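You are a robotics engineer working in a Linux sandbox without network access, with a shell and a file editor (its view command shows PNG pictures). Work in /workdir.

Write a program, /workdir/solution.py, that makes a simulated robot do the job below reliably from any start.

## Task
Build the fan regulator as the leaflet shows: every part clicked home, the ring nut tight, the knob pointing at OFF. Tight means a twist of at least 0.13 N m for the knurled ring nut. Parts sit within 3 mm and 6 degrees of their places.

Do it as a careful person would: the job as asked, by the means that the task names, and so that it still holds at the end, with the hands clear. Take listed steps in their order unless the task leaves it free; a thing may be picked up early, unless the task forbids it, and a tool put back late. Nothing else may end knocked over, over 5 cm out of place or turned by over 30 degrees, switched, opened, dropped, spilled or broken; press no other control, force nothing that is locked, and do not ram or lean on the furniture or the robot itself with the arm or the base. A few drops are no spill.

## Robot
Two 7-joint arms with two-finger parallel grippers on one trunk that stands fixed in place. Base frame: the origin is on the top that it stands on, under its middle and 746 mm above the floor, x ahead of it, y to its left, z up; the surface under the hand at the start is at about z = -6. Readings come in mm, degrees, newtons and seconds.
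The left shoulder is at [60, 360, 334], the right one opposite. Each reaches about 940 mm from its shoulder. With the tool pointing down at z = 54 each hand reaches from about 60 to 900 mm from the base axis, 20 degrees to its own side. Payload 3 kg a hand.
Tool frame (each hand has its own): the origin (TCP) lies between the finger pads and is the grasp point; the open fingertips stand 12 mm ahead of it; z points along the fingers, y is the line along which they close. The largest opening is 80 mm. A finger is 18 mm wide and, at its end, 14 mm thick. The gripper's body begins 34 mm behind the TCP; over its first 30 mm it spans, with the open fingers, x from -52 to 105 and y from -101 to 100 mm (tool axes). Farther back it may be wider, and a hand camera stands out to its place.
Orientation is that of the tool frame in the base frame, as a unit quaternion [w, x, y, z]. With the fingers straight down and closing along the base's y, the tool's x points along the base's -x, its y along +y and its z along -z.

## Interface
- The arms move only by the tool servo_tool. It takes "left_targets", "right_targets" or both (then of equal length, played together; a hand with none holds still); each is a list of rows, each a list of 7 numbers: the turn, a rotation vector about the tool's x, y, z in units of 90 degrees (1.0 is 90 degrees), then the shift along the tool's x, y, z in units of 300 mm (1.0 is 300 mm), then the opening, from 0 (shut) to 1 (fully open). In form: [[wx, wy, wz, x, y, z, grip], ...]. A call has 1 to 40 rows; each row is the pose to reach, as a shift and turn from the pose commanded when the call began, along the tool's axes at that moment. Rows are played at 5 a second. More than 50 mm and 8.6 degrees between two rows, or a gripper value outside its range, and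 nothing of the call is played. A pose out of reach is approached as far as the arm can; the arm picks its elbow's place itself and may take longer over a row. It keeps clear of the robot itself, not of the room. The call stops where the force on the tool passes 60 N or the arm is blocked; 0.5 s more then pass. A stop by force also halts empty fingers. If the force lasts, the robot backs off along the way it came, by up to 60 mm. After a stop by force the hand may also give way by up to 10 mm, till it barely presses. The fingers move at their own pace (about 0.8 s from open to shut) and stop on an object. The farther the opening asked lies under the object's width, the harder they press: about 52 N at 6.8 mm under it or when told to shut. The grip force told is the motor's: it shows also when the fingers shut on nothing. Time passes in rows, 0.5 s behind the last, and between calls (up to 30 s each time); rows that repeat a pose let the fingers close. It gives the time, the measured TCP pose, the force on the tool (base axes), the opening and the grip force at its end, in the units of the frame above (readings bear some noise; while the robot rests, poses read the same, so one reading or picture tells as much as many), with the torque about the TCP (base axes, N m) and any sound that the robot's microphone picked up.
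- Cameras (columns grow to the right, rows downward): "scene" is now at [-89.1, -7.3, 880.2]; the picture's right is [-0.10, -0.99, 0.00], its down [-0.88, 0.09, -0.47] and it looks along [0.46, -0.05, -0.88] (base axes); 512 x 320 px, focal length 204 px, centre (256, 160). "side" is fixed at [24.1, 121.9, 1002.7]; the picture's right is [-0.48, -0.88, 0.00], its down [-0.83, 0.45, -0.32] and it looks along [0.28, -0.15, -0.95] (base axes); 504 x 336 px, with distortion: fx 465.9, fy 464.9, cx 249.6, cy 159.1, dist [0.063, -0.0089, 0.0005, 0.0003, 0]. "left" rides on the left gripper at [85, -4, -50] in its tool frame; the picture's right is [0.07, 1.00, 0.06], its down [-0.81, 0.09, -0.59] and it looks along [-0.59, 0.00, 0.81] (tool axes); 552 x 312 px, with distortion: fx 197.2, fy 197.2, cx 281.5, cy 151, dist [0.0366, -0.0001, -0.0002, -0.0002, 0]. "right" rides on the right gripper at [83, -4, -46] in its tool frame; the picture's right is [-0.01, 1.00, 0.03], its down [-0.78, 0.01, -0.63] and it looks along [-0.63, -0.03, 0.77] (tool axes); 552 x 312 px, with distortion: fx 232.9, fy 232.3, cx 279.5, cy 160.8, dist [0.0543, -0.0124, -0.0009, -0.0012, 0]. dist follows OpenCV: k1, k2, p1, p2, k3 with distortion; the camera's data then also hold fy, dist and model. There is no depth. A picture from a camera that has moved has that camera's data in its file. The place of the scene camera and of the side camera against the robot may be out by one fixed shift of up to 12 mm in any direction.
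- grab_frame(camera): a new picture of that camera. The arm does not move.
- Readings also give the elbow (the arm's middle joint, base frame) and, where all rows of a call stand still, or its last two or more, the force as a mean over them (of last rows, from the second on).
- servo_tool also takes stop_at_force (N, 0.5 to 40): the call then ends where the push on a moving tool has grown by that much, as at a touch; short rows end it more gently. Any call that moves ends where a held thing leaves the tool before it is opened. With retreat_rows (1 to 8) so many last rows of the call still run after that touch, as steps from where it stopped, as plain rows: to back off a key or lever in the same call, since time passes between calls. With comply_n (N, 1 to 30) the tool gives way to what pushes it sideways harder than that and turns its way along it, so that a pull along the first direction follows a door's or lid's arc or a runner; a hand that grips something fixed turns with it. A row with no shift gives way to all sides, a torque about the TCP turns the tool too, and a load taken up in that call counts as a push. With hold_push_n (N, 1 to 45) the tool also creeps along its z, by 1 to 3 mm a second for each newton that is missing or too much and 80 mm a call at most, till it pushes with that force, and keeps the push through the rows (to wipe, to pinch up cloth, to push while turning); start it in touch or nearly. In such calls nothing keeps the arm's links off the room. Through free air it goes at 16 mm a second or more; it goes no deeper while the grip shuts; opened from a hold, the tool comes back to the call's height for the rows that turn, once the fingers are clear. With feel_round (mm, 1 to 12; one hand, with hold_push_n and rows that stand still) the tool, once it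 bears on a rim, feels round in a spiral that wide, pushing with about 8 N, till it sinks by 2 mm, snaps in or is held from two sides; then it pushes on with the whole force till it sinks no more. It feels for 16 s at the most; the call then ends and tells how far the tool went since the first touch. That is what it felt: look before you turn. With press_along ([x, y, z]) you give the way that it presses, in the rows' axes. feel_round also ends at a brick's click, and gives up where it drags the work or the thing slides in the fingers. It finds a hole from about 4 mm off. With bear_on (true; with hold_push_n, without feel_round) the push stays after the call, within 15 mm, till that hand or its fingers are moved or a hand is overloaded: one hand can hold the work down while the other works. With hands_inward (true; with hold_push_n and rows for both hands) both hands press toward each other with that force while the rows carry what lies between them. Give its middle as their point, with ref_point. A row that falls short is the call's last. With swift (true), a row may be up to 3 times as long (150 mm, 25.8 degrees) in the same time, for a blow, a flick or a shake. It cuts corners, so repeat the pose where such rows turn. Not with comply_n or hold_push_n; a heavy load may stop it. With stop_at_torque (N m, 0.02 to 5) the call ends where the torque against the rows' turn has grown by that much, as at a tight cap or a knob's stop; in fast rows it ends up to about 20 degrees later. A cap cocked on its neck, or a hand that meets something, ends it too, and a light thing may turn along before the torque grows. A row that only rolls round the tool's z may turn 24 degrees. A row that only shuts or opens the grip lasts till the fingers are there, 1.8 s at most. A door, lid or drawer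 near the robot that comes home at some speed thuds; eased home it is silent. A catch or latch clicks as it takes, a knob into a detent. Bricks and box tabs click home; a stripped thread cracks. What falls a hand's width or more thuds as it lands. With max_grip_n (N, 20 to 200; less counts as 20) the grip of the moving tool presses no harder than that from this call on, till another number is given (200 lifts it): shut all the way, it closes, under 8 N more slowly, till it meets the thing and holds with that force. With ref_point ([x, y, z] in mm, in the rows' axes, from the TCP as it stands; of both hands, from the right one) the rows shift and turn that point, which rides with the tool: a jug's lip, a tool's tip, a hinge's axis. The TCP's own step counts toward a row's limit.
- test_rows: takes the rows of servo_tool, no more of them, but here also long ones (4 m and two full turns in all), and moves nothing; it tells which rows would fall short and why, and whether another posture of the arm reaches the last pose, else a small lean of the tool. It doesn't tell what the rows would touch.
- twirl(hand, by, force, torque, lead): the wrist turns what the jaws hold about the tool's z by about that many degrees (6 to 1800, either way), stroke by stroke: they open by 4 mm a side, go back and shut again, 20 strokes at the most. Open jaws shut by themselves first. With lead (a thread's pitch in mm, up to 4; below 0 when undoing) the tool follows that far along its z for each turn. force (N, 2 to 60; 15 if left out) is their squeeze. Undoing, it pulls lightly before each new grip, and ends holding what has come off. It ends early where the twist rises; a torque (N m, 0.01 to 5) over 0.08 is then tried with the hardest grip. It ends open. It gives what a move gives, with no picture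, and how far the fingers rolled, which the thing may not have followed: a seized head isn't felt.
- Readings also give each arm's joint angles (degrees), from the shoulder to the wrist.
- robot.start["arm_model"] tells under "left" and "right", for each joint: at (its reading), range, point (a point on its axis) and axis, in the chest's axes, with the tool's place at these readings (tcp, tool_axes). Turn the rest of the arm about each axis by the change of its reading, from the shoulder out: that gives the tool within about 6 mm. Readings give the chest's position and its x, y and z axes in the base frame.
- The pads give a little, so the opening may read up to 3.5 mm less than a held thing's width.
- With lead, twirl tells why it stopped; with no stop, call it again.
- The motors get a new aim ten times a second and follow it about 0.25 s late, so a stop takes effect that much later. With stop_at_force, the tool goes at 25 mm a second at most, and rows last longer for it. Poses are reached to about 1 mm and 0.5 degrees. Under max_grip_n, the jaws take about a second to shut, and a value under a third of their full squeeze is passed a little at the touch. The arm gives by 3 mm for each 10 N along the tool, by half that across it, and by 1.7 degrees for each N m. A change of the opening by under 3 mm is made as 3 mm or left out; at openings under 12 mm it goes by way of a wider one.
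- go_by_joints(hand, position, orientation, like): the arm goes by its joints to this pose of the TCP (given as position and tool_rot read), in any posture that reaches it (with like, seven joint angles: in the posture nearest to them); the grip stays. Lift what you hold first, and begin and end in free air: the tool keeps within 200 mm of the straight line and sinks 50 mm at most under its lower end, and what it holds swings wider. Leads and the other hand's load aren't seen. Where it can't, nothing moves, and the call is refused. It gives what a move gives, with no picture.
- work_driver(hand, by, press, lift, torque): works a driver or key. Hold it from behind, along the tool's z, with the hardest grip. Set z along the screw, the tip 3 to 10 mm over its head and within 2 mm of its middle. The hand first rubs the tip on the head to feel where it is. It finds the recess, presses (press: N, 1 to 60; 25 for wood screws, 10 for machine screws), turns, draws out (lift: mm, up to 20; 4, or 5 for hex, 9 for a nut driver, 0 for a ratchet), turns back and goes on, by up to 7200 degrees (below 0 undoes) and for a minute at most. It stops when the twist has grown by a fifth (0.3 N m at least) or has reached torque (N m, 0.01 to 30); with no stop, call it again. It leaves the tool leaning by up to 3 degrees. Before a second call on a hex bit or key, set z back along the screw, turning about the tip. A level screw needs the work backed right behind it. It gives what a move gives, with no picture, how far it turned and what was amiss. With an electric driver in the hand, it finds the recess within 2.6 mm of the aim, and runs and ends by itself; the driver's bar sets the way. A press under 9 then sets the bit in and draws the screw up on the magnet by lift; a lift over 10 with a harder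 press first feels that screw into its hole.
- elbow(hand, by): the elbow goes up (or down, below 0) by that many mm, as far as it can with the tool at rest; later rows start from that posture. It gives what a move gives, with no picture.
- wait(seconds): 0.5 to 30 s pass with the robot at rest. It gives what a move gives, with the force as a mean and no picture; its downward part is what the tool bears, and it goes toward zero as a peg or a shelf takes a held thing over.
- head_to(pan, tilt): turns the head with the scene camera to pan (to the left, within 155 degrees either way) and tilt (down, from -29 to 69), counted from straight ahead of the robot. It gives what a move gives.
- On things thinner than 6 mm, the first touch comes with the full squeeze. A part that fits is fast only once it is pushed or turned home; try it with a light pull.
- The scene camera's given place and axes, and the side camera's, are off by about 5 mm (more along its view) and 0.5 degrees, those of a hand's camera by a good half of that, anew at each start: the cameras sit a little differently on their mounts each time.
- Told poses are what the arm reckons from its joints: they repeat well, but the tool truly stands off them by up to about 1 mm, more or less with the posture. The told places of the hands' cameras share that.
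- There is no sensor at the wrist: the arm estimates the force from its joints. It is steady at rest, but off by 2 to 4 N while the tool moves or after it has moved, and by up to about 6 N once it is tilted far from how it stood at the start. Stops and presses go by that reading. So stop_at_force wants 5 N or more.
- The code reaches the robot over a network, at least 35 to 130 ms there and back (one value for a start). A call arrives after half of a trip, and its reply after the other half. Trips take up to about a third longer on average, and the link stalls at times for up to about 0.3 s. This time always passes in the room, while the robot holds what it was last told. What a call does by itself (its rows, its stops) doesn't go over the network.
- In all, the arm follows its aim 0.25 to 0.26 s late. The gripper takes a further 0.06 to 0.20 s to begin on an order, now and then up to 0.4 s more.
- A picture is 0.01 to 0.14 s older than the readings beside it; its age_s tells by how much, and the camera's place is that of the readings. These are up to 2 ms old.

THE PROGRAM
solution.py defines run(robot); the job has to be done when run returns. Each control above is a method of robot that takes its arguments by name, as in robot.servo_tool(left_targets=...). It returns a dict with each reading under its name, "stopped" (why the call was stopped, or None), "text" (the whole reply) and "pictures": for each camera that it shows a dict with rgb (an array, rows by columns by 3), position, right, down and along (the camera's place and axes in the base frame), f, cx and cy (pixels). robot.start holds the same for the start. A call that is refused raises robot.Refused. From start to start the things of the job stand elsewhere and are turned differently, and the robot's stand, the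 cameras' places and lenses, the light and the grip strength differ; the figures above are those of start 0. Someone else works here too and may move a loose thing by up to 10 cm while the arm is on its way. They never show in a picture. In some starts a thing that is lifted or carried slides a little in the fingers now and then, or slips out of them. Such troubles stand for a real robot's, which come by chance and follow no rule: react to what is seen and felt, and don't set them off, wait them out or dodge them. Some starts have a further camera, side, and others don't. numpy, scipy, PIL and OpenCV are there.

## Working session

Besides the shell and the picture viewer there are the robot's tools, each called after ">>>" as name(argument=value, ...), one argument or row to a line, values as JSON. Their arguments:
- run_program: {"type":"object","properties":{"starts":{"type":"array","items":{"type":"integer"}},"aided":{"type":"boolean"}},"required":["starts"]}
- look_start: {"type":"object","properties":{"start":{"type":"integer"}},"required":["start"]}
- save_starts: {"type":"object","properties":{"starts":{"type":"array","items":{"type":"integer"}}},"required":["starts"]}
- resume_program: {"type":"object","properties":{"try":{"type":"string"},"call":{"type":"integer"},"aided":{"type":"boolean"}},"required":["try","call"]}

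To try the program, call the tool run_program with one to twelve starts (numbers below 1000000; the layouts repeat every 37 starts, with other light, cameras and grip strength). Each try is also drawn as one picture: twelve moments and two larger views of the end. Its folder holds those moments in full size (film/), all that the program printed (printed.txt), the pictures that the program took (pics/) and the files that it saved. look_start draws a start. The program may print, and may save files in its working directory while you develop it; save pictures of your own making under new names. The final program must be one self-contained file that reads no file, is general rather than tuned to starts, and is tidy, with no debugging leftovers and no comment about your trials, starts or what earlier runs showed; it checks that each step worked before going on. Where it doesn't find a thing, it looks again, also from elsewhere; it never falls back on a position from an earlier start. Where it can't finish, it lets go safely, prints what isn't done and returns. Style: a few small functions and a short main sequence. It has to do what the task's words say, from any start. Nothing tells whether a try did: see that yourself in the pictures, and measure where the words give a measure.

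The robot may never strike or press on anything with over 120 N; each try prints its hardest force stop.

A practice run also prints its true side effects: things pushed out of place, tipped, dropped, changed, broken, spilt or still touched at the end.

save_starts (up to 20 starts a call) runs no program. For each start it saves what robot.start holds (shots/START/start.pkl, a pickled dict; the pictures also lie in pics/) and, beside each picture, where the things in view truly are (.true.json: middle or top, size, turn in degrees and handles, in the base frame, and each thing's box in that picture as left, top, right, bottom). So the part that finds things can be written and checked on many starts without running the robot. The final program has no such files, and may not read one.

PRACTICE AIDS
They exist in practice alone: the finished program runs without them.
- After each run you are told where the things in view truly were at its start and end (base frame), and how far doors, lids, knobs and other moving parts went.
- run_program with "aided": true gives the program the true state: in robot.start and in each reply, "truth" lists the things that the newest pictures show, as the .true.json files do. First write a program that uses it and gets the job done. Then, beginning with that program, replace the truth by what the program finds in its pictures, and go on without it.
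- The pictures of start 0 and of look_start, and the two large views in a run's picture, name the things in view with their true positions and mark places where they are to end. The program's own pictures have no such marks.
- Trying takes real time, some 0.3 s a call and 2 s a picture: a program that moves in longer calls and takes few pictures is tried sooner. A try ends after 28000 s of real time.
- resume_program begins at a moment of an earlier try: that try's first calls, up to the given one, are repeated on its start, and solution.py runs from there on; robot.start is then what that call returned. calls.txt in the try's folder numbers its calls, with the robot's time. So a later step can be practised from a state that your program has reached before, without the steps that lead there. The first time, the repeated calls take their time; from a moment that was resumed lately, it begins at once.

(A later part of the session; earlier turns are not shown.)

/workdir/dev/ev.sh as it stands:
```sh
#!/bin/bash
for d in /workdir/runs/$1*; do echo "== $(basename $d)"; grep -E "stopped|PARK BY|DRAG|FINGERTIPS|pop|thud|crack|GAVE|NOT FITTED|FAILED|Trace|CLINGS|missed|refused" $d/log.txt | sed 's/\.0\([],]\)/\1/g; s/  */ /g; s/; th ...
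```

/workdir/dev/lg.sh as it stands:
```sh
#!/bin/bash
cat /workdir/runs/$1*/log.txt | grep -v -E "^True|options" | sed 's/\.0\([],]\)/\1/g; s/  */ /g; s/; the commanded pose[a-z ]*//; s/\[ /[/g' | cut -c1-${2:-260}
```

>>> run_program(
  starts=[6,31,32,36,29,1011],
  aided=true,
)

```text
start 6: the program ran to its end; ended at 1749 s after 1073 calls; force stops 0; side effects: none; picture: runs/053_start6/film.png
truly, at the start (base frame, mm): dial plate middle [362.0, -90.0, 19.0], turned -165.0 degrees; circuit board middle [347.0, 386.0, 20.0], turned -72.0 degrees; rotary switch middle [238.0, 340.0, 18.0], turned 46.0 degrees; large capacitor middle [351.0, 501.0, 11.0], turned 39.0 degrees; medium capacitor middle [373.0, 270.0, 10.0], turned 173.0 degrees; small capacitor middle [378.0, 303.0, 9.0], turned -112.0 degrees; ceramic resistor middle [192.0, 11.0, 10.0], turned 173.0 degrees; regulator cover middle [361.0, 60.0, 22.0], turned 4.0 degrees; knurled ring nut middle [177.0, -98.0, -2.0], turned -88.0 degrees; regulator knob middle [149.0, 36.0, 3.0], turned 165.0 degrees; fan regulator leaflet middle [557.0, 176.0, 127.0], turned -91.0 degrees; regulator base middle [309.0, 181.0, 15.0], turned -89.0 degrees
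truly, at the end (base frame, mm): dial plate middle [310.0, 183.0, 44.0], turned -89.0 degrees; circuit board middle [310.0, 183.0, 20.0], turned -89.0 degrees; rotary switch middle [310.0, 183.0, 43.0], turned -88.0 degrees; large capacitor middle [310.0, 208.0, 28.0], turned -88.0 degrees; medium capacitor middle [309.0, 225.0, 27.0], turned -89.0 degrees; small capacitor middle [311.0, 160.0, 26.0], turned 90.0 degrees; ceramic resistor middle [311.0, 148.0, 26.0], turned -89.0 degrees; regulator cover middle [310.0, 183.0, 29.0], turned -89.0 degrees; knurled ring nut middle [310.0, 183.0, 50.0], turned -85.0 degrees; regulator knob middle [310.0, 183.0, 63.0], turned -86.0 degrees
Looking again: the hand holds 0 mm instead of 16 mm.

start 31: the program ran to its end; ended at 1569 s after 929 calls; force stops 0; side effects: none; picture: runs/053_start31/film.png
truly, at the start (base frame, mm): dial plate middle [461.0, -278.0, 20.0], turned -173.0 degrees; circuit board middle [334.0, 189.0, 21.0], turned 108.0 degrees; rotary switch middle [235.0, -89.0, 19.0], turned -79.0 degrees; large capacitor middle [214.0, 65.0, 12.0], turned 93.0 degrees; medium capacitor middle [253.0, 139.0, 11.0], turned 151.0 degrees; small capacitor middle [407.0, 134.0, 10.0], turned -95.0 degrees; ceramic resistor middle [479.0, -330.0, 10.0], turned -32.0 degrees; terminal block middle [378.0, -283.0, 11.0], turned 41.0 degrees; regulator cover middle [438.0, -171.0, 23.0], turned 101.0 degrees; knurled ring nut middle [297.0, -329.0, 10.0], turned 89.0 degrees; regulator knob middle [301.0, -153.0, 15.0], turned -83.0 degrees; fan regulator leaflet middle [578.0, 81.0, 127.0], turned -78.0 degrees; yellow link lead middle [370.0, -513.0, -4.0]; yellow link plug middle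 [288.0, -538.0, -1.0], turned 117.0 degrees; regulator base middle [342.0, -23.0, 16.0], turned -76.0 degrees; regulator kit board middle [333.0, -25.0, 6.0], turned -76.0 degrees
truly, at the end (base frame, mm): dial plate middle [342.0, -24.0, 46.0], turned -77.0 degrees; circuit board middle [343.0, -23.0, 21.0], turned -76.0 degrees; rotary switch middle [343.0, -23.0, 44.0], turned -76.0 degrees; large capacitor middle [336.0, 2.0, 29.0], turned -76.0 degrees; medium capacitor middle [332.0, 19.0, 28.0], turned -76.0 degrees; small capacitor middle [348.0, -46.0, 27.0], turned -75.0 degrees; ceramic resistor middle [351.0, -58.0, 28.0], turned -76.0 degrees; terminal block middle [354.0, -70.0, 28.0], turned 104.0 degrees; regulator cover middle [343.0, -23.0, 31.0], turned -76.0 degrees; knurled ring nut middle [343.0, -23.0, 52.0], turned -92.0 degrees; regulator knob middle [343.0, -23.0, 66.0], turned -77.0 degrees

start 32: the program ran to its end; ended at 2230 s after 1374 calls; force stops 0; side effects: none; picture: runs/053_start32/film.png
truly, at the start (base frame, mm): dial plate middle [317.0, -359.0, 22.0], turned -172.0 degrees; circuit board middle [418.0, 117.0, 22.0], turned -88.0 degrees; rotary switch middle [348.0, 221.0, 21.0], turned -37.0 degrees; large capacitor middle [273.0, 156.0, 14.0], turned -163.0 degrees; medium capacitor middle [183.0, -223.0, 13.0], turned -39.0 degrees; small capacitor middle [375.0, 28.0, 12.0], turned 46.0 degrees; ceramic resistor middle [178.0, -172.0, 12.0], turned 173.0 degrees; terminal block middle [389.0, -98.0, 13.0], turned 166.0 degrees; regulator cover middle [326.0, -241.0, 25.0], turned 50.0 degrees; knurled ring nut middle [222.0, -342.0, 12.0], turned 92.0 degrees; regulator knob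 middle [166.0, -103.0, 5.0], turned -100.0 degrees; fan regulator leaflet middle [560.0, -159.0, 129.0], turned -100.0 degrees; yellow link lead middle [130.0, -571.0, -2.0]; yellow link plug middle [63.0, -607.0, 1.0], turned 87.0 degrees; regulator base middle [330.0, -77.0, 18.0], turned -103.0 degrees; regulator kit board middle [321.0, -75.0, 8.0], turned -103.0 degrees
truly, at the end (base frame, mm): dial plate middle [329.0, -77.0, 48.0], turned -103.0 degrees; circuit board middle [330.0, -77.0, 23.0], turned -103.0 degrees; rotary switch middle [330.0, -77.0, 46.0], turned 77.0 degrees; large capacitor middle [335.0, -51.0, 31.0], turned 77.0 degrees; medium capacitor middle [339.0, -34.0, 30.0], turned -103.0 degrees; small capacitor middle [325.0, -99.0, 29.0], turned 77.0 degrees; ceramic resistor middle [322.0, -111.0, 29.0], turned 77.0 degrees; terminal block middle [319.0, -124.0, 29.0], turned 77.0 degrees; regulator cover middle [330.0, -77.0, 32.0], turned -103.0 degrees; knurled ring nut middle [330.0, -77.0, 54.0], turned 131.0 degrees; regulator knob middle [330.0, -77.0, 68.0], turned -104.0 degrees
Looking again: the medium capacitor is not where it seemed to be.
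Looking again: the arm was stopped on its way.
Looking again: the hand holds 0 mm instead of 19 mm.

start 36: the program ran to its end; ended at 1790 s after 1050 calls; force stops 0; side effects: none; picture: runs/053_start36/film.png
truly, at the start (base frame, mm): dial plate middle [417.0, -243.0, 17.0], turned -172.0 degrees; circuit board middle [367.0, 246.0, 18.0], turned 83.0 degrees; rotary switch middle [246.0, 288.0, 16.0], turned 1.0 degrees; large capacitor middle [267.0, 363.0, 10.0], turned 97.0 degrees; medium capacitor middle [411.0, 115.0, 9.0], turned 94.0 degrees; small capacitor middle [462.0, 194.0, -4.0], turned -175.0 degrees; ceramic resistor middle [208.0, -129.0, -4.0], turned -147.0 degrees; terminal block middle [409.0, -334.0, -3.0], turned -178.0 degrees; regulator cover middle [386.0, -142.0, 21.0], turned 142.0 degrees; knurled ring nut middle [234.0, -267.0, 2.0], turned 91.0 degrees; regulator knob middle [266.0, -16.0, 13.0], turned 140.0 degrees; fan regulator leaflet middle [601.0, 14.0, 125.0], turned -87.0 degrees; yellow link lead middle [352.0, -499.0, -6.0]; yellow link plug middle [273.0, -490.0, -3.0], turned 95.0 degrees; regulator base middle [346.0, 28.0, 14.0], turned -85.0 degrees; regulator kit board middle [336.0, 27.0, 4.0], turned -85.0 degrees
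truly, at the end (base frame, mm): dial plate middle [346.0, 28.0, 44.0], turned -84.0 degrees; circuit board middle [346.0, 28.0, 19.0], turned -85.0 degrees; rotary switch middle [346.0, 28.0, 43.0], turned -85.0 degrees; large capacitor middle [344.0, 55.0, 27.0], turned 95.0 degrees; medium capacitor middle [342.0, 72.0, 26.0], turned 95.0 degrees; small capacitor middle [348.0, 5.0, 25.0], turned -85.0 degrees; ceramic resistor middle [349.0, -7.0, 25.0], turned -85.0 degrees; regulator cover middle [346.0, 28.0, 29.0], turned -85.0 degrees; knurled ring nut middle [346.0, 28.0, 50.0], turned 131.0 degrees; regulator knob middle [346.0, 28.0, 64.0], turned -83.0 degrees
Looking again: the knob is not where it seemed to be.

start 29: the program ran to its end; ended at 2027 s after 1175 calls; force stops 0; side effects: none; picture: runs/053_start29/film.png
truly, at the start (base frame, mm): dial plate middle [374.0, -209.0, 19.0], turned -160.0 degrees; circuit board middle [334.0, 269.0, 20.0], turned 82.0 degrees; rotary switch middle [210.0, -96.0, 18.0], turned -81.0 degrees; large capacitor middle [301.0, 359.0, 11.0], turned -87.0 degrees; medium capacitor middle [385.0, 70.0, 10.0], turned -66.0 degrees; small capacitor middle [389.0, 288.0, 9.0], turned 163.0 degrees; ceramic resistor middle [310.0, -170.0, 10.0], turned -148.0 degrees; terminal block middle [146.0, 22.0, -1.0], turned 115.0 degrees; regulator cover middle [363.0, -77.0, 22.0], turned 53.0 degrees; regulator knob middle [173.0, -148.0, 3.0], turned 124.0 degrees; fan regulator leaflet middle [555.0, 107.0, 127.0], turned -88.0 degrees; yellow link lead middle [251.0, -463.0, -4.0]; yellow link plug middle [171.0, -421.0, -1.0], turned 102.0 degrees; yellow link plug middle [182.0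, -508.0, -1.0], turned 81.0 degrees; regulator base middle [306.0, 63.0, 15.0], turned -87.0 degrees; regulator kit board middle [296.0, 62.0, 6.0], turned -87.0 degrees
truly, at the end (base frame, mm): dial plate middle [306.0, 63.0, 46.0], turned -86.0 degrees; circuit board middle [306.0, 63.0, 20.0], turned -87.0 degrees; rotary switch middle [306.0, 63.0, 44.0], turned 93.0 degrees; large capacitor middle [305.0, 89.0, 29.0], turned -87.0 degrees; medium capacitor middle [304.0, 107.0, 28.0], turned 93.0 degrees; small capacitor middle [307.0, 40.0, 27.0], turned 95.0 degrees; ceramic resistor middle [308.0, 28.0, 27.0], turned -87.0 degrees; terminal block middle [309.0, 14.0, 27.0], turned 93.0 degrees; regulator cover middle [306.0, 63.0, 30.0], turned -87.0 degrees; knurled ring nut middle [306.0, 63.0, 52.0], turned 6.0 degrees; regulator knob middle [306.0, 63.0, 66.0], turned -87.0 degrees

start 1011: the program ran to its end; ended at 1663 s after 1015 calls; force stops 0; side effects: none; picture: runs/053_start1011/film.png
truly, at the start (base frame, mm): dial plate middle [327.0, -276.0, 17.0], turned -169.0 degrees; circuit board middle [430.0, 210.0, 18.0], turned -119.0 degrees; rotary switch middle [400.0, 339.0, 16.0], turned 123.0 degrees; large capacitor middle [348.0, 277.0, 9.0], turned 146.0 degrees; medium capacitor middle [352.0, 146.0, 8.0], turned -66.0 degrees; small capacitor middle [255.0, -108.0, 7.0], turned -79.0 degrees; ceramic resistor middle [251.0, -61.0, 8.0], turned 2.0 degrees; terminal block middle [249.0, -316.0, 8.0], turned -114.0 degrees; regulator cover middle [337.0, -144.0, 20.0], turned -131.0 degrees; knurled ring nut middle [206.0, -256.0, 7.0], turned 172.0 degrees; regulator knob middle [166.0, -127.0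, 7.0], turned -135.0 degrees; fan regulator leaflet middle [585.0, -100.0, 124.0], turned -103.0 degrees; regulator base middle [345.0, 9.0, 13.0], turned -103.0 degrees; regulator kit board middle [335.0, 11.0, 3.0], turned -103.0 degrees
truly, at the end (base frame, mm): dial plate middle [346.0, 7.0, 44.0], turned -104.0 degrees; circuit board middle [346.0, 7.0, 18.0], turned -103.0 degrees; rotary switch middle [346.0, 7.0, 42.0], turned -103.0 degrees; large capacitor middle [352.0, 33.0, 27.0], turned 77.0 degrees; medium capacitor middle [356.0, 50.0, 26.0], turned 77.0 degrees; small capacitor middle [340.0, -15.0, 25.0], turned -104.0 degrees; ceramic resistor middle [337.0, -27.0, 25.0], turned -103.0 degrees; terminal block middle [334.0, -40.0, 25.0], turned -103.0 degrees; regulator cover middle [346.0, 7.0, 28.0], turned -103.0 degrees; knurled ring nut middle [346.0, 7.0, 50.0], turned -114.0 degrees; regulator knob middle [346.0, 7.0, 64.0], turned -106.0 degrees
```

```bash
cd /workdir/dev; ./ev.sh 053; grep -E "TWISTED|ODD" /workdir/runs/053*/log.txt | cut -c1-200; for s in 6 31 32 36; do echo $s; ./lg.sh 053_start$s 220 | grep -E "stroke|twirl"; done
```

```text
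== 053_start1011
 stroke 5 stopped in row 3 (left hand): the torque grew by the amount asked; the [0.05 -0.16 -0.16] [0.2 0.3 1.7] 21.8 [58. -6. 4.8 51.2] 121 [[345, 8, 60], -125, 0, [56,
 stroke 298 stopped in row 12 (left hand): the torque grew by the amount asked; th [-0.25 -0.66 0.33] [0.4 0.1 -0.7] 21.8 [33.4 15.2 -14. -11.7] 124 [[344, 8, 58], -125, 
 stroke 429 stopped in row 19 (left hand): the torque grew by the amount asked; th [-0.75 0.24 -0.04] [0.3 0.7 1.4] 20.7 [19.1 27.4 -26.5 -52. ] 126 [[344, 9, 58], 36, 0,
 stroke 817 stopped in row 25 (left hand): the torque grew by the amount asked; th [-0.45 -0.36 0.14] [-0.9 1.1 0.6] 21.8 [8.1 36.9 -37.2 -91. ] 129 [[344, 8, 56], -73, 0
 stroke 832 stopped in row 3 (left hand): the torque grew by the amount asked; the [-0.15 0.14 -0. ] [-0.2 0.2 0.2] 20.7 [42.1 7.6 -8.1 51.4] 131 [[344, 9, 55], -162, 0, 
 stroke 935 stopped in row 18 (left hand): the torque grew by the amount asked; th [-0.25 -0.06 0.22] [-0.2 -0.1 -0.6] 20.7 [22.5 24.4 -23.8 -25.7] 133 [[344, 9, 55], 20,
 stroke 1165 stopped in row 4 (left hand): the torque grew by the amount asked; the [-0.25 -0.06 0.25] [0.1 0.9 0.7] 21.6 [40.9 8.6 -9.2 46.5] 136 [[344, 9, 53], 71, 0, [
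 stroke 1357 stopped in row 3 (left hand): the torque grew by the amount asked; the [0.05 -0.56 0.03] [0.6 -0.1 0. ] 20.4 [4.4 39.8 -41.6 -101.9] 138 [[344, 8, 52], 156, 
 stroke 2001 stopped in row 4 (left hand): the torque grew by the amount asked; the [-0.15 -0.06 0.32] [0.7 0.3 0.4] 20.4 [41.9 7.6 -8.7 52.8] 143 [[345, 9, 50], -115, 0,
 FINGERTIPS knob
== 053_start29
 stroke 16 stopped in row 4 (left hand): the torque grew by the amount asked; the [0.39 -0.09 0.46] [0.3 -0.3 -1.7] 20.8 [81.2 -26.3 19.9 29.6] 152 [[306, 63, 60], -81, 0
 stroke 39 stopped in row 4 (left hand): the torque grew by the amount asked; the [0.19 0.11 0.05] [1.3 -0.1 -0.4] 21.4 [62.4 -10.3 7.8 31.2] 154 [[306, 64, 60], 176, 0, 
 stroke 301 stopped in row 8 (left hand): the torque grew by the amount asked; the [-0.31 -0.09 0.11] [0.5 0.1 -1. ] 21.1 [47.2 2.6 -3. 10.4] 157 [[307, 63, 58], -166, 0,
 stroke 1020 stopped in row 13 (left hand): the torque grew by the amount asked; th [-0.31 -0.39 0.02] [0.3 1.1 -0.4] 20.5 [31.4 15.8 -14.2 -19. ] 162 [[306, 63, 55], 120
 stroke 1787 stopped in row 19 (left hand): the torque grew by the amount asked; th [-0.41 -0.39 0.22] [0.4 0. -0.5] 21.4 [18. 26.7 -24.2 -59.8] 167 [[306, 64, 52], 7, 0,
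== 053_start31
 stroke 12 stopped in row 3 (left hand): the torque grew by the amount asked; the [-0.58 -0. 0.21] [-0.8 -1.2 0.7] 20.5 [69. -13.6 11.5 40.1] 118 [[343, -23, 60], 23, 0, 
 stroke 54 stopped in row 7 (left hand): the torque grew by the amount asked; the [-0.58 -0.6 0.08] [-0.9 1.3 0.2] 20.2 [52. 1.4 -1.7 18.8] 120 [[342, -23, 59], -101, 0, 
 stroke 202 stopped in row 25 (left hand): the torque grew by the amount asked; th [-0.68 -0.3 -0.53] [0.1 0.9 1.8] 21.3 [24.1 25.9 -24.6 -69.2] 122 [[343, -23, 58], 32, 
 stroke 259 stopped in row 10 (left hand): the torque grew by the amount asked; th [-0.18 -0.3 0.6 ] [-0.5 0.7 0. ] 21.1 [38. 13.7 -12.5 11.3] 124 [[342, -23, 58], -106, 
 stroke 296 stopped in row 6 (left hand): the torque grew by the amount asked; the [0.22 -0.1 0.35] [-0.3 0.2 0.1] 20.8 [39.7 12.1 -11. 31.1] 126 [[343, -23, 57], 137, 0,
 stroke 726 stopped in row 3 (left hand): the torque grew by the amount asked; the [0.02 -0.4 0.18] [-0.2 0.8 1.3] 21.1 [44.2 8.1 -7.4 55.7] 130 [[342, -23, 55], -12, 0, 
 stroke 742 stopped in row 4 (left hand): the torque grew by the amount asked; the [-0.08 0.2 0.25] [0.7 -0.1 1.1] 21.3 [42.9 9.2 -8.9 50.2] 132 [[342, -23, 55], -108, 0,
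 stroke 936 stopped in row 27 (left hand): the torque grew by the amount asked; th [-0.58 -0. -0.18] [-0.4 0.7 1.6] 20.8 [6.3 41.7 -41.3 -104.1] 134 [[342, -23, 54], -21,
 stroke 969 stopped in row 5 (left hand): the torque grew by the amount asked; the [0.02 0.1 0.26] [-0.6 0.7 2.1] 20.2 [39.1 12.6 -12.4 36. ] 136 [[342, -22, 53], -137, 0
 stroke 978 stopped in row 3 (left hand): the torque grew by the amount asked; the [-0.18 0.2 -0.31] [-1.5 1.6 0.3] 21.3 [44.1 8.1 -8. 57.1] 138 [[343, -23, 53], 135, 0, 
 stroke 1188 stopped in row 29 (left hand): the torque grew by the amount asked; th [-0.08 -0.5 -0.36] [-0.7 1.3 0.7] 20.0 [3.4 44. -45.4 -118.1] 140 [[342, -23, 52], -92
== 053_start32
 FAILED the medium capacitor is not where it seemed to be t634 call 389
 stopped stopped in row 19 (right hand): the held thing left the tool[261.6 46.4 117.1] [20.6 20.7 36.6 130.8 8.6 54.9 -104.8]
 FAILED the arm was stopped on its way t746 call 463
 FAILED the hand holds 0 mm instead of 19 mm t1148 call 724
 stroke 24 stopped in row 4 (left hand): the torque grew by the amount asked; the [-0.56 0.04 -0.22] [-0.8 -0.2 2.5] 21.2 [57.6 0.6 -0.5 36.9] 176 [[331, -77, 63], -144, 
 stroke 111 stopped in row 16 (left hand): the torque grew by the amount asked; th [-0.26 -0.26 0.13] [-0.1 1.1 2.5] 21.6 [38.3 18.1 -17.4 -15.4] 178 [[330, -77, 62], 48,
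 stroke 125 stopped in row 3 (left hand): the torque grew by the amount asked; the [-0.26 -0.16 -0.32] [-0.6 2.6 3.1] 21.2 [50.8 6.7 -6.7 51.6] 180 [[330, -77, 62], -45, 
 stroke 157 stopped in row 5 (left hand): the torque grew by the amount asked; the [-0.06 -0.06 0.01] [-0.9 0.7 2.9] 21.2 [45.3 11.6 -10.6 34.9] 182 [[330, -77, 61], -157
 stroke 305 stopped in row 21 (left hand): the torque grew by the amount asked; th [-0.76 -0.06 -0.09] [-0.3 1.2 3.4] 20.9 [21.1 33.7 -32.4 -65.2] 184 [[330, -77, 60], -2
 stroke 314 stopped in row 3 (left hand): the torque grew by the amount asked; the [0.44 -0.26 -0.15] [-0.9 0.8 2.9] 20.2 [49.2 8.1 -7.9 56.6] 186 [[330, -77, 60], -116, 
 stroke 601 stopped in row 12 (left hand): the torque grew by the amount asked; th [-0.06 0.04 -0.6 ] [2.2 1.3 1.1] 21.2 [34.7 21.1 -20.8 -2. ] 189 [[330, -76, 58], -124,
 stroke 611 stopped in row 3 (left hand): the torque grew by the amount asked; the [0.04 0.44 -0.06] [-0.5 0.2 2.9] 20.2 [48.1 9. -8.5 56.3] 191 [[331, -77, 58], 147, 0, 
 stroke 641 stopped in row 5 (left hand): the torque grew by the amount asked; the [-0.16 0.04 0.06] [-0.1 1. 2.6] 20.2 [43.6 13.1 -12.1 38.4] 193 [[330, -77, 58], 36, 0,
 stroke 868 stopped in row 4 (left hand): the torque grew by the amount asked; the [0.24 -0.46 0.28] [0.3 1.1 3.2] 20.9 [46.6 10.4 -10.5 50.1] 196 [[330, -77, 56], 88, 0,
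== 053_start36
 stroke 10 stopped in row 3 (left hand): the torque grew by the amount asked; the [-0.02 -0.22 -0.01] [-0.6 0.3 0.6] 21.7 [70.5 -18.3 15.9 38.1] 130 [[346, 28, 59], -128,
 stroke 17 stopped in row 3 (left hand): the torque grew by the amount asked; the [0.38 -0.32 0.22] [-1.2 0.5 0.2] 21.7 [59.5 -8.7 7.8 47.5] 132 [[345, 28, 59], 145, 180,
 stroke 192 stopped in row 24 (left hand): the torque grew by the amount asked; th [-0.52 -0.02 -0.47] [-1.2 -0.7 0.3] 21.4 [16.3 28.2 -26.6 -95.1] 134 [[346, 28, 58], -1
 stroke 761 stopped in row 21 (left hand): the torque grew by the amount asked; th [-0.82 0.18 0.05] [-0.8 0. 0.5] 21.4 [14.9 29.4 -27. -69.4] 138 [[345, 28, 55], -38, 18
 stroke 794 stopped in row 5 (left hand): the torque grew by the amount asked; the [-0.02 0.08 -0.12] [-0.5 -0.4 0.1] 21.7 [37. 10.4 -9.9 34.1] 140 [[346, 28, 55], -151, 
 stroke 1152 stopped in row 26 (left hand): the torque grew by the amount asked; th [-0.52 -0.32 -0.06] [-0.5 1.2 -0.2] 21.7 [11.5 32.1 -31.9 -65.8] 143 [[345, 28, 53], 1
 stroke 1613 stopped in row 6 (left hand): the torque grew by the amount asked; the [0.28 0.18 0.02] [-1.8 1.5 -0.4] 20.5 [34.2 12.6 -12.8 29.2] 147 [[346, 28, 51], -51, 
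 stroke 1709 stopped in row 15 (left hand): the torque grew by the amount asked; th [-0.02 0.08 0.01] [-0.5 0.9 0.3] 21.7 [21.8 23. -23.2 -19.7] 149 [[346, 27, 50], 136, 
 FAILED the knob is not where it seemed to be t1654 call 956
== 053_start6
 PARK BY JOINTS right [317.8 186.3 81.2] [91.5 35. -26.9 113.9 25.4 37.2 48.1]
 FAILED the hand holds 0 mm instead of 16 mm t455 call 283
 PARK BY JOINTS right [317.3 229.2 93.4] [94. 39.6 -29.8 104.8 27.8 42.9 49. ]
 stroke 210 [0.53 0.01 0.99] [1.2 1.4 2.9] 20.2 [86.9 -21.1 21.3 45.7] pop 140 [[308, 182, 59], 124, 3, [54, 63]]
 stroke 279 stopped in row 10 (right hand): the torque grew by the amount asked; t [0.33 0.31 0.26] [-1.1 0.9 0. ] 21.1 [58.6 6.6 -6.6 -76.6] pop 141 [[310, 182, 59], 56,
 twirl 80.0 [0.83 0.21 0.56] [-0.7 3.3 -0.6] -6.3 pop 142 [[309, 181, 58], -24, 0, [55, 62]]
 stroke 338 stopped in row 10 (right hand): the torque grew by the amount asked; t [0.63 -0.09 -0.01] [-1. 0.6 0.6] 20.4 [46.3 18.6 -18.8 -78.4] pop 143 [[310, 181, 58], 
 twirl 80.0 [0.53 -0.19 -0.41] [-1. 0.9 0.4] 1.1 pop 144 [[310, 181, 58], -164, 0, [54, 61]]
 stroke 548 [0.73 0.21 0.21] [-1.1 0.1 3. ] 19.8 [86.7 -21. 21.5 45.9] pop 145 [[309, 182, 57], -15, 1, [53, 60]]
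 stroke 605 stopped in row 9 (right hand): the torque grew by the amount asked; th [0.03 0.11 -0.07] [-1.7 2.1 1.4] 20.9 [55.5 9.5 -9.6 -87. ] pop 146 [[309, 182, 57], -7
 twirl 80.0 [0.33 0.21 -0.27] [-1.3 1.6 1.5] -5.8 pop 147 [[310, 182, 56], -154, 0, [53, 60]]
 stroke 815 [0.13 -0.09 -0.25] [-0.1 1. 3.3] 20.8 [80.8 -15.1 15.2 50. ] pop 148 [[308, 182, 55], -4, 1, [52, 59]]
 stroke 1025 [-0.27 -0.09 -0.13] [0.3 3.8 2.2] 20.9 [80.4 -14.6 15.1 50. ] pop 149 [[308, 182, 55], 147, 0, [51, 58]]
 stroke 1235 [-0.37 0.01 0.09] [-1. 0.7 3.3] 19.8 [81.2 -15.4 16.5 49. ] pop 150 [[309, 182, 54], -63, 0, [50, 57]]
/workdir/runs/053_start1011/log.txt:   PARK TWISTED left [-11.7  13.   56.6 161.8 -44.9  15.  -92. ]
/workdir/runs/053_start1011/log.txt:   untwist left [-56. -20.  43.  68.  16. 126.  -5.] UNWIND ODD [ -0.3  -2.2   9.6  48.3   0.4 133.7   9.8]
/workdir/runs/053_start32/log.txt:   untwist right [ 72. -19. -40.  69. -15. 125.  24.] UNWIND ODD [ 18.6  -2.5  -7.8  48.7  -0.7 133.5  10.4]
/workdir/runs/053_start6/log.txt:   untwist right [ 99.  13. -37. 109.   9.  60.  59.] UNWIND ODD [ 28.7  -2.5 -17.4  48.5  -0.8 133.7  10.5]
/workdir/runs/053_start6/log.txt:   untwist right [ 99.  22. -38.  99.  15.  64.  57.] UNWIND ODD [ 24.5  -1.8 -13.7  47.5  -0.8 134.3  10. ]
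/workdir/runs/053_start6/log.txt:   untwist left [ 52. -15. -30.  69.  -9. 124.  18.] UNWIND ODD [ 18.7  -2.2  -8.2  48.4  -0.4 133.7  10.5]
/workdir/runs/053_start6/log.txt:   untwist right [ 87.  30. -29.  82.  12.  91.  87.] UNWIND ODD [ 19.4  -2.4  -8.7  48.6  -0.6 133.7  10.2]
6
 stroke 210 [0.53 0.01 0.99] [1.2 1.4 2.9] 20.2 [86.9 -21.1 21.3 45.7] pop 140 [[308, 182, 59], 124, 3, [54, 63]]
 stroke 279 stopped in row 10 (right hand): the torque grew by the amount asked; t [0.33 0.31 0.26] [-1.1 0.9 0. ] 21.1 [58.6 6.6 -6.6 -76.6] pop 141 [[310, 182, 59], 56, 1, [55, 62]]
 twirl 80.0 [0.83 0.21 0.56] [-0.7 3.3 -0.6] -6.3 pop 142 [[309, 181, 58], -24, 0, [55, 62]]
 stroke 338 stopped in row 10 (right hand): the torque grew by the amount asked; t [0.63 -0.09 -0.01] [-1. 0.6 0.6] 20.4 [46.3 18.6 -18.8 -78.4] pop 143 [[310, 181, 58], -83, 0, [54, 62]]
 twirl 80.0 [0.53 -0.19 -0.41] [-1. 0.9 0.4] 1.1 pop 144 [[310, 181, 58], -164, 0, [54, 61]]
 stroke 548 [0.73 0.21 0.21] [-1.1 0.1 3. ] 19.8 [86.7 -21. 21.5 45.9] pop 145 [[309, 182, 57], -15, 1, [53, 60]]
 stroke 605 stopped in row 9 (right hand): the torque grew by the amount asked; th [0.03 0.11 -0.07] [-1.7 2.1 1.4] 20.9 [55.5 9.5 -9.6 -87. ] pop 146 [[309, 182, 57], -73, 1, [53, 60]]
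 twirl 80.0 [0.33 0.21 -0.27] [-1.3 1.6 1.5] -5.8 pop 147 [[310, 182, 56], -154, 0, [53, 60]]
 stroke 815 [0.13 -0.09 -0.25] [-0.1 1. 3.3] 20.8 [80.8 -15.1 15.2 50. ] pop 148 [[308, 182, 55], -4, 1, [52, 59]]
 stroke 1025 [-0.27 -0.09 -0.13] [0.3 3.8 2.2] 20.9 [80.4 -14.6 15.1 50. ] pop 149 [[308, 182, 55], 147, 0, [51, 58]]
 stroke 1235 [-0.37 0.01 0.09] [-1. 0.7 3.3] 19.8 [81.2 -15.4 16.5 49. ] pop 150 [[309, 182, 54], -63, 0, [50, 57]]
 stroke 1445 [-0.17 -0.29 -0.59] [-0.2 3.2 1.1] 20.8 [81.3 -15.4 15.8 49.2] pop 151 [[308, 182, 53], 87, 1, [49, 57]]
 stroke 1655 [0.13 0.01 -0.18] [-2.3 0.1 0.4] 21.0 [81.5 -15.6 16.6 48.6] pop 152 [[309, 182, 52], -122, 1, [49, 56]]
 stroke 1679 stopped in row 5 (right hand): the torque grew by the amount asked; th [0.63 -0.39 0.02] [-0.8 2.2 1. ] 19.8 [44.5 20.3 -20.9 -112.3] pop 153 [[310, 181, 52], -146, 1, [49, 56]]
 twirl 80.0 [0.33 0.11 -0.28] [-1.2 1.1 0. ] -2.2 pop 154 [[310, 181, 52], 134, 0, [48, 55]]
 stroke 1865 stopped in row 26 (right hand): the torque grew by the amount asked; t [0.53 -0.39 -0.66] [-0.4 0.8 -0.4] 20.8 [87.2 -21.3 22.6 21.5] pop 155 [[309, 181, 51], -53, 1, [48, 55]]
 twirl 32.0 t rose to the torque asked for [0.23 -0.09 -0.06] [-1.6 1.2 0. ] -5.8 pop 156 [[309, 181, 51], -86, 0, [48, 55]]
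 twirl 2.0 t rose to the torque asked for [-0.17 0.01 -0.36] [-1.9 1.7 1.2] -2.9 pop 157 [[309, 181, 51], -85, 0, [48, 55]]
31
 stroke 12 stopped in row 3 (left hand): the torque grew by the amount asked; the [-0.58 -0. 0.21] [-0.8 -1.2 0.7] 20.5 [69. -13.6 11.5 40.1] 118 [[343, -23, 60], 23, 0, [56, 63]]
 twirl 80.0 [-0.28 0.1 -0.59] [-0.6 1.2 0. ] 27.1 119 [[342, -23, 59], -58, 0, [56, 63]]
 stroke 54 stopped in row 7 (left hand): the torque grew by the amount asked; the [-0.58 -0.6 0.08] [-0.9 1.3 0.2] 20.2 [52. 1.4 -1.7 18.8] 120 [[342, -23, 59], -101, 0, [55, 63]]
 twirl 80.0 [0.32 -0.3 -0.32] [-0.9 1.3 1.3] 32.9 121 [[342, -23, 59], 179, 0, [55, 62]]
 stroke 202 stopped in row 25 (left hand): the torque grew by the amount asked; th [-0.68 -0.3 -0.53] [0.1 0.9 1.8] 21.3 [24.1 25.9 -24.6 -69.2] 122 [[343, -23, 58], 32, 0, [54, 62]]
 twirl 80.0 [-0.28 -0. -0.93] [-0.5 1.1 -0.7] 35.7 123 [[342, -23, 58], -49, 0, [54, 61]]
 stroke 259 stopped in row 10 (left hand): the torque grew by the amount asked; th [-0.18 -0.3 0.6 ] [-0.5 0.7 0. ] 21.1 [38. 13.7 -12.5 11.3] 124 [[342, -23, 58], -106, 0, [54, 61]]
 twirl 80.0 [-0.28 -0.4 -0.3 ] [-0.6 2.3 2.3] 38.5 125 [[343, -23, 57], 174, 0, [54, 61]]
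 stroke 296 stopped in row 6 (left hand): the torque grew by the amount asked; the [0.22 -0.1 0.35] [-0.3 0.2 0.1] 20.8 [39.7 12.1 -11. 31.1] 126 [[343, -23, 57], 137, 0, [53, 61]]
 twirl 80.0 [-0.28 -0. -0.35] [-0.3 0.7 0.2] 38.9 127 [[342, -23, 57], 57, 0, [53, 60]]
 stroke 506 [-0.98 -0.1 -0.3 ] [0.1 -0.4 0.4] 21.3 [4.3 43.5 -42.9 -119.5] 128 [[343, -23, 56], -153, 0, [52, 60]]
 stroke 716 [-0.08 -0.2 -0.36] [0.5 -0.1 0. ] 20.0 [3.7 43.8 -43.8 -118.8] 129 [[342, -23, 55], -2, 0, [51, 59]]
 stroke 726 stopped in row 3 (left hand): the torque grew by the amount asked; the [0.02 -0.4 0.18] [-0.2 0.8 1.3] 21.1 [44.2 8.1 -7.4 55.7] 130 [[342, -23, 55], -12, 0, [51, 59]]
 twirl 80.0 [0.22 -0.5 -0.12] [-1.7 -0.5 0.3] 40.1 131 [[342, -23, 55], -92, 0, [51, 58]]
 stroke 742 stopped in row 4 (left hand): the torque grew by the amount asked; the [-0.08 0.2 0.25] [0.7 -0.1 1.1] 21.3 [42.9 9.2 -8.9 50.2] 132 [[342, -23, 55], -108, 0, [51, 58]]
 twirl 80.0 [0.02 -0.2 -0.15] [-1.7 0.8 1.4] 40.2 133 [[342, -23, 54], 172, 0, [51, 58]]
 stroke 936 stopped in row 27 (left hand): the torque grew by the amount asked; th [-0.58 -0. -0.18] [-0.4 0.7 1.6] 20.8 [6.3 41.7 -41.3 -104.1] 134 [[342, -23, 54], -21, 0, [50, 57]]
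 twirl 80.0 [0.02 -0.2 -0.28] [-1.2 0.9 1.1] 40.2 135 [[342, -23, 53], -101, 0, [50, 57]]
 stroke 969 stopped in row 5 (left hand): the torque grew by the amount asked; the [0.02 0.1 0.26] [-0.6 0.7 2.1] 20.2 [39.1 12.6 -12.4 36. ] 136 [[342, -22, 53], -137, 0, [49, 57]]
 twirl 80.0 [-0.18 0.5 -0.14] [0.5 -0.4 2. ] 40.3 137 [[342, -22, 53], 144, 0, [49, 56]]
 stroke 978 stopped in row 3 (left hand): the torque grew by the amount asked; the [-0.18 0.2 -0.31] [-1.5 1.6 0.3] 21.3 [44.1 8.1 -8. 57.1] 138 [[343, -23, 53], 135, 0, [49, 56]]
 twirl 80.0 [0.62 0.1 -0.11] [0.2 0.1 0.2] 40.3 139 [[343, -23, 52], 68, 0, [49, 56]]
 stroke 1188 stopped in row 29 (left hand): the torque grew by the amount asked; th [-0.08 -0.5 -0.36] [-0.7 1.3 0.7] 20.0 [3.4 44. -45.4 -118.1] 140 [[342, -23, 52], -92, 0, [48, 55]]
 twirl 12.0 t rose to the torque asked for [-0.18 0.1 -0.36] [-0.9 0.9 0.4] 29.6 141 [[342, -23, 52], -92, 0, [48, 55]]
 twirl 12.0 t rose to the torque asked for [0.62 1.1 -0.16] [0.2 0.8 0.8] 29.3 142 [[342, -23, 52], -92, 0, [48, 55]]
32
 stroke 24 stopped in row 4 (left hand): the torque grew by the amount asked; the [-0.56 0.04 -0.22] [-0.8 -0.2 2.5] 21.2 [57.6 0.6 -0.5 36.9] 176 [[331, -77, 63], -144, 0, [59, 66]]
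 twirl 80.0 [0.14 -0.06 -0.52] [-0.5 0.9 1.5] 34.8 177 [[330, -77, 62], 136, 0, [59, 66]]
 stroke 111 stopped in row 16 (left hand): the torque grew by the amount asked; th [-0.26 -0.26 0.13] [-0.1 1.1 2.5] 21.6 [38.3 18.1 -17.4 -15.4] 178 [[330, -77, 62], 48, 0, [58, 66]]
 twirl 80.0 [0.04 0.24 -0.57] [-0.4 0.9 2. ] 38.0 179 [[330, -77, 62], -32, 0, [58, 65]]
 stroke 125 stopped in row 3 (left hand): the torque grew by the amount asked; the [-0.26 -0.16 -0.32] [-0.6 2.6 3.1] 21.2 [50.8 6.7 -6.7 51.6] 180 [[330, -77, 62], -45, 0, [58, 65]]
 twirl 80.0 [-0.06 0.14 -0.62] [-0.6 0.5 2.1] 38.8 181 [[330, -77, 61], -125, 0, [58, 65]]
 stroke 157 stopped in row 5 (left hand): the torque grew by the amount asked; the [-0.06 -0.06 0.01] [-0.9 0.7 2.9] 21.2 [45.3 11.6 -10.6 34.9] 182 [[330, -77, 61], -157, 0, [57, 65]]
 twirl 80.0 [-0.16 -0.06 -0.19] [0.3 0.2 1.5] 39.6 183 [[330, -77, 61], 122, 0, [57, 64]]
 stroke 305 stopped in row 21 (left hand): the torque grew by the amount asked; th [-0.76 -0.06 -0.09] [-0.3 1.2 3.4] 20.9 [21.1 33.7 -32.4 -65.2] 184 [[330, -77, 60], -26, 0, [57, 64]]
 twirl 80.0 [-0.06 0.14 -0.89] [-0.4 -1.4 2.9] 40.0 185 [[330, -77, 60], -106, 0, [56, 64]]
 stroke 314 stopped in row 3 (left hand): the torque grew by the amount asked; the [0.44 -0.26 -0.15] [-0.9 0.8 2.9] 20.2 [49.2 8.1 -7.9 56.6] 186 [[330, -77, 60], -116, 0, [56, 63]]
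 twirl 80.0 [0.04 0.14 -0.15] [-1.3 1.4 1.2] 40.4 187 [[330, -77, 60], 163, 0, [56, 63]]
 stroke 524 [0.14 0.44 -0.21] [0.5 -0.2 3.4] 20.2 [9.6 44.5 -45. -118.7] 188 [[330, -77, 59], -47, 0, [55, 62]]
 stroke 601 stopped in row 12 (left hand): the torque grew by the amount asked; th [-0.06 0.04 -0.6 ] [2.2 1.3 1.1] 21.2 [34.7 21.1 -20.8 -2. ] 189 [[330, -76, 58], -124, 0, [55, 62]]
 twirl 80.0 [-0.46 0.74 -0.4 ] [-0.4 -0.3 2.2] 40.8 190 [[331, -77, 58], 156, 0, [54, 62]]
 stroke 611 stopped in row 3 (left hand): the torque grew by the amount asked; the [0.04 0.44 -0.06] [-0.5 0.2 2.9] 20.2 [48.1 9. -8.5 56.3] 191 [[331, -77, 58], 147, 0, [54, 62]]
 twirl 80.0 [0.34 0.24 -0.66] [-1.1 -0.2 3. ] 41.1 192 [[330, -77, 58], 66, 0, [54, 61]]
 stroke 641 stopped in row 5 (left hand): the torque grew by the amount asked; the [-0.16 0.04 0.06] [-0.1 1. 2.6] 20.2 [43.6 13.1 -12.1 38.4] 193 [[330, -77, 58], 36, 0, [54, 61]]
 twirl 80.0 [-0.36 0.14 -0.14] [-0.4 -0.7 2.4] 40.8 194 [[330, -77, 57], -44, 0, [54, 61]]
 stroke 851 [0.24 -0.46 -0.89] [-0.9 -0.3 3.1] 21.6 [9.1 45. -46. -118.3] 195 [[330, -77, 57], 106, 0, [53, 60]]
 stroke 868 stopped in row 4 (left hand): the torque grew by the amount asked; the [0.24 -0.46 0.28] [0.3 1.1 3.2] 20.9 [46.6 10.4 -10.5 50.1] 196 [[330, -77, 56], 88, 0, [53, 60]]
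 twirl 80.0 [-0.46 -0.16 -0.22] [-0.4 0.4 2.5] 41.1 197 [[330, -77, 56], 9, 0, [52, 60]]
 stroke 1057 stopped in row 3 (left hand): the torque grew by the amount asked; the [-0.16 0.04 -0.36] [-0.7 0.1 2.7] 21.2 [12.6 41.6 -41.8 -99.9] 198 [[330, -77, 55], 180, 0, [52, 59]]
 twirl 80.0 [-0.26 -0.16 -0.36] [-0.2 -0.8 1.6] 40.6 199 [[330, -77, 55], 100, 0, [51, 59]]
 stroke 1063 stopped in row 2 (left hand): the torque grew by the amount asked; the [-0.26 0.04 -0.34] [0.8 0.9 2.7] 21.2 [48.8 8.5 -7.8 60.2] 200 [[330, -77, 55], 95, 0, [51, 59]]
 twirl 80.0 [0.14 0.04 0.26] [-0.1 0.5 2.3] 41.1 201 [[331, -77, 55], 15, 0, [51, 58]]
 stroke 1120 stopped in row 9 (left hand): the torque grew by the amount asked; the [0.14 0.14 0.19] [0. 0. 3.] 20.9 [38.2 17.9 -18. 15.8] 202 [[331, -77, 54], -41, 0, [51, 58]]
 twirl 80.0 [-0.36 0.24 0.19] [-0.8 -0.6 2.3] 41.5 203 [[330, -77, 54], -121, 0, [50, 58]]
 stroke 1291 stopped in row 25 (left hand): the torque grew by the amount asked; th [-0.66 -0.16 -0.03] [0.1 0.1 3.4] 20.5 [16.2 38.3 -39.5 -83.2] 204 [[330, -77, 54], 131, 0, [50, 57]]
 twirl 2.0 t rose to the torque asked for [0.04 0.24 -0.23] [-0.4 0.4 2. ] 29.6 205 [[330, -77, 54], 132, 0, [50, 57]]
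 twirl 11.0 t rose to the torque asked for [0.34 0.34 -0.53] [0.3 -0.4 2.9] 29.9 206 [[330, -77, 54], 131, 0, [50, 57]]
36
 stroke 10 stopped in row 3 (left hand): the torque grew by the amount asked; the [-0.02 -0.22 -0.01] [-0.6 0.3 0.6] 21.7 [70.5 -18.3 15.9 38.1] 130 [[346, 28, 59], -128, 180, [56, 63]]
 twirl 80.0 [0.08 -0.12 -0.41] [-1.5 -0.6 -0.4] 23.5 131 [[345, 28, 59], 152, 180, [55, 63]]
 stroke 17 stopped in row 3 (left hand): the torque grew by the amount asked; the [0.38 -0.32 0.22] [-1.2 0.5 0.2] 21.7 [59.5 -8.7 7.8 47.5] 132 [[345, 28, 59], 145, 180, [55, 63]]
 twirl 80.0 [-0.02 0.08 -0.88] [-0.5 -0.2 0.3] 29.8 133 [[345, 28, 59], 66, 180, [55, 62]]
 stroke 192 stopped in row 24 (left hand): the torque grew by the amount asked; th [-0.52 -0.02 -0.47] [-1.2 -0.7 0.3] 21.4 [16.3 28.2 -26.6 -95.1] 134 [[346, 28, 58], -108, 180, [54, 62]]
 twirl 80.0 [-0.62 0.08 -0.57] [-1.3 0.3 0.2] 34.1 135 [[345, 28, 57], 171, 180, [54, 61]]
 stroke 402 [-0.32 0.28 -0.22] [-1.1 -0.8 0.5] 20.5 [3.9 38.9 -37.3 -122.8] 136 [[346, 28, 57], -39, 180, [53, 60]]
 stroke 612 [-0.72 0.08 0.34] [-1. 0.3 3.8] 21.7 [3.6 39.2 -36.7 -123.6] 137 [[345, 28, 56], 111, 180, [52, 59]]
 stroke 761 stopped in row 21 (left hand): the torque grew by the amount asked; th [-0.82 0.18 0.05] [-0.8 0. 0.5] 21.4 [14.9 29.4 -27. -69.4] 138 [[345, 28, 55], -38, 180, [51, 59]]
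 twirl 80.0 [0.18 0.28 -0.45] [-1.5 -0.1 0.1] 37.3 139 [[346, 28, 55], -118, 180, [51, 58]]
 stroke 794 stopped in row 5 (left hand): the torque grew by the amount asked; the [-0.02 0.08 -0.12] [-0.5 -0.4 0.1] 21.7 [37. 10.4 -9.9 34.1] 140 [[346, 28, 55], -151, 180, [51, 58]]
 twirl 80.0 [-0.32 0.38 0.38] [-1.7 -0.6 0. ] 38.0 141 [[345, 28, 54], 129, 180, [51, 58]]
 stroke 1003 [-0.22 0.38 -0.36] [-0.3 -0.1 0.5] 20.8 [-1.2 43.1 -42.3 -119.6] 142 [[346, 28, 53], -81, 180, [50, 57]]
 stroke 1152 stopped in row 26 (left hand): the torque grew by the amount asked; th [-0.52 -0.32 -0.06] [-0.5 1.2 -0.2] 21.7 [11.5 32.1 -31.9 -65.8] 143 [[345, 28, 53], 130, 180, [49, 57]]
 twirl 80.0 [0.08 0.08 0.24] [-1.6 -1.2 -0.2] 39.1 144 [[346, 28, 53], 50, 180, [49, 56]]
 stroke 1363 [-0.22 0.08 0.1 ] [-1. -1.3 0.5] 21.4 [-0.8 42.7 -43.4 -118.9] 145 [[345, 28, 52], -161, 180, [48, 55]]
 stroke 1573 [-0.12 -0.12 0.15] [-0.9 -1.9 0.5] 21.4 [-1.7 43.5 -43.6 -119. ] 146 [[346, 27, 51], -11, 180, [47, 55]]
 stroke 1613 stopped in row 6 (left hand): the torque grew by the amount asked; the [0.28 0.18 0.02] [-1.8 1.5 -0.4] 20.5 [34.2 12.6 -12.8 29.2] 147 [[346, 28, 51], -51, 180, [47, 54]]
 twirl 80.0 [0.28 -0.32 -0.48] [-1.5 -0.6 1.1] 39.2 148 [[346, 27, 50], -131, 180, [47, 54]]
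 stroke 1709 stopped in row 15 (left hand): the torque grew by the amount asked; th [-0.02 0.08 0.01] [-0.5 0.9 0.3] 21.7 [21.8 23. -23.2 -19.7] 149 [[346, 27, 50], 136, 180, [46, 54]]
 twirl 11.0 t rose to the torque asked for [0.28 -0.32 -0.19] [-2.1 0.2 -1. ] 29.3 150 [[346, 27, 50], 131, 180, [46, 54]]
 twirl 11.0 t rose to the torque asked for [-0.12 -0.52 0.21] [-2.2 -0.7 -0.1] 29.2 151 [[346, 27, 50], 131, 180, [46, 54]]
```

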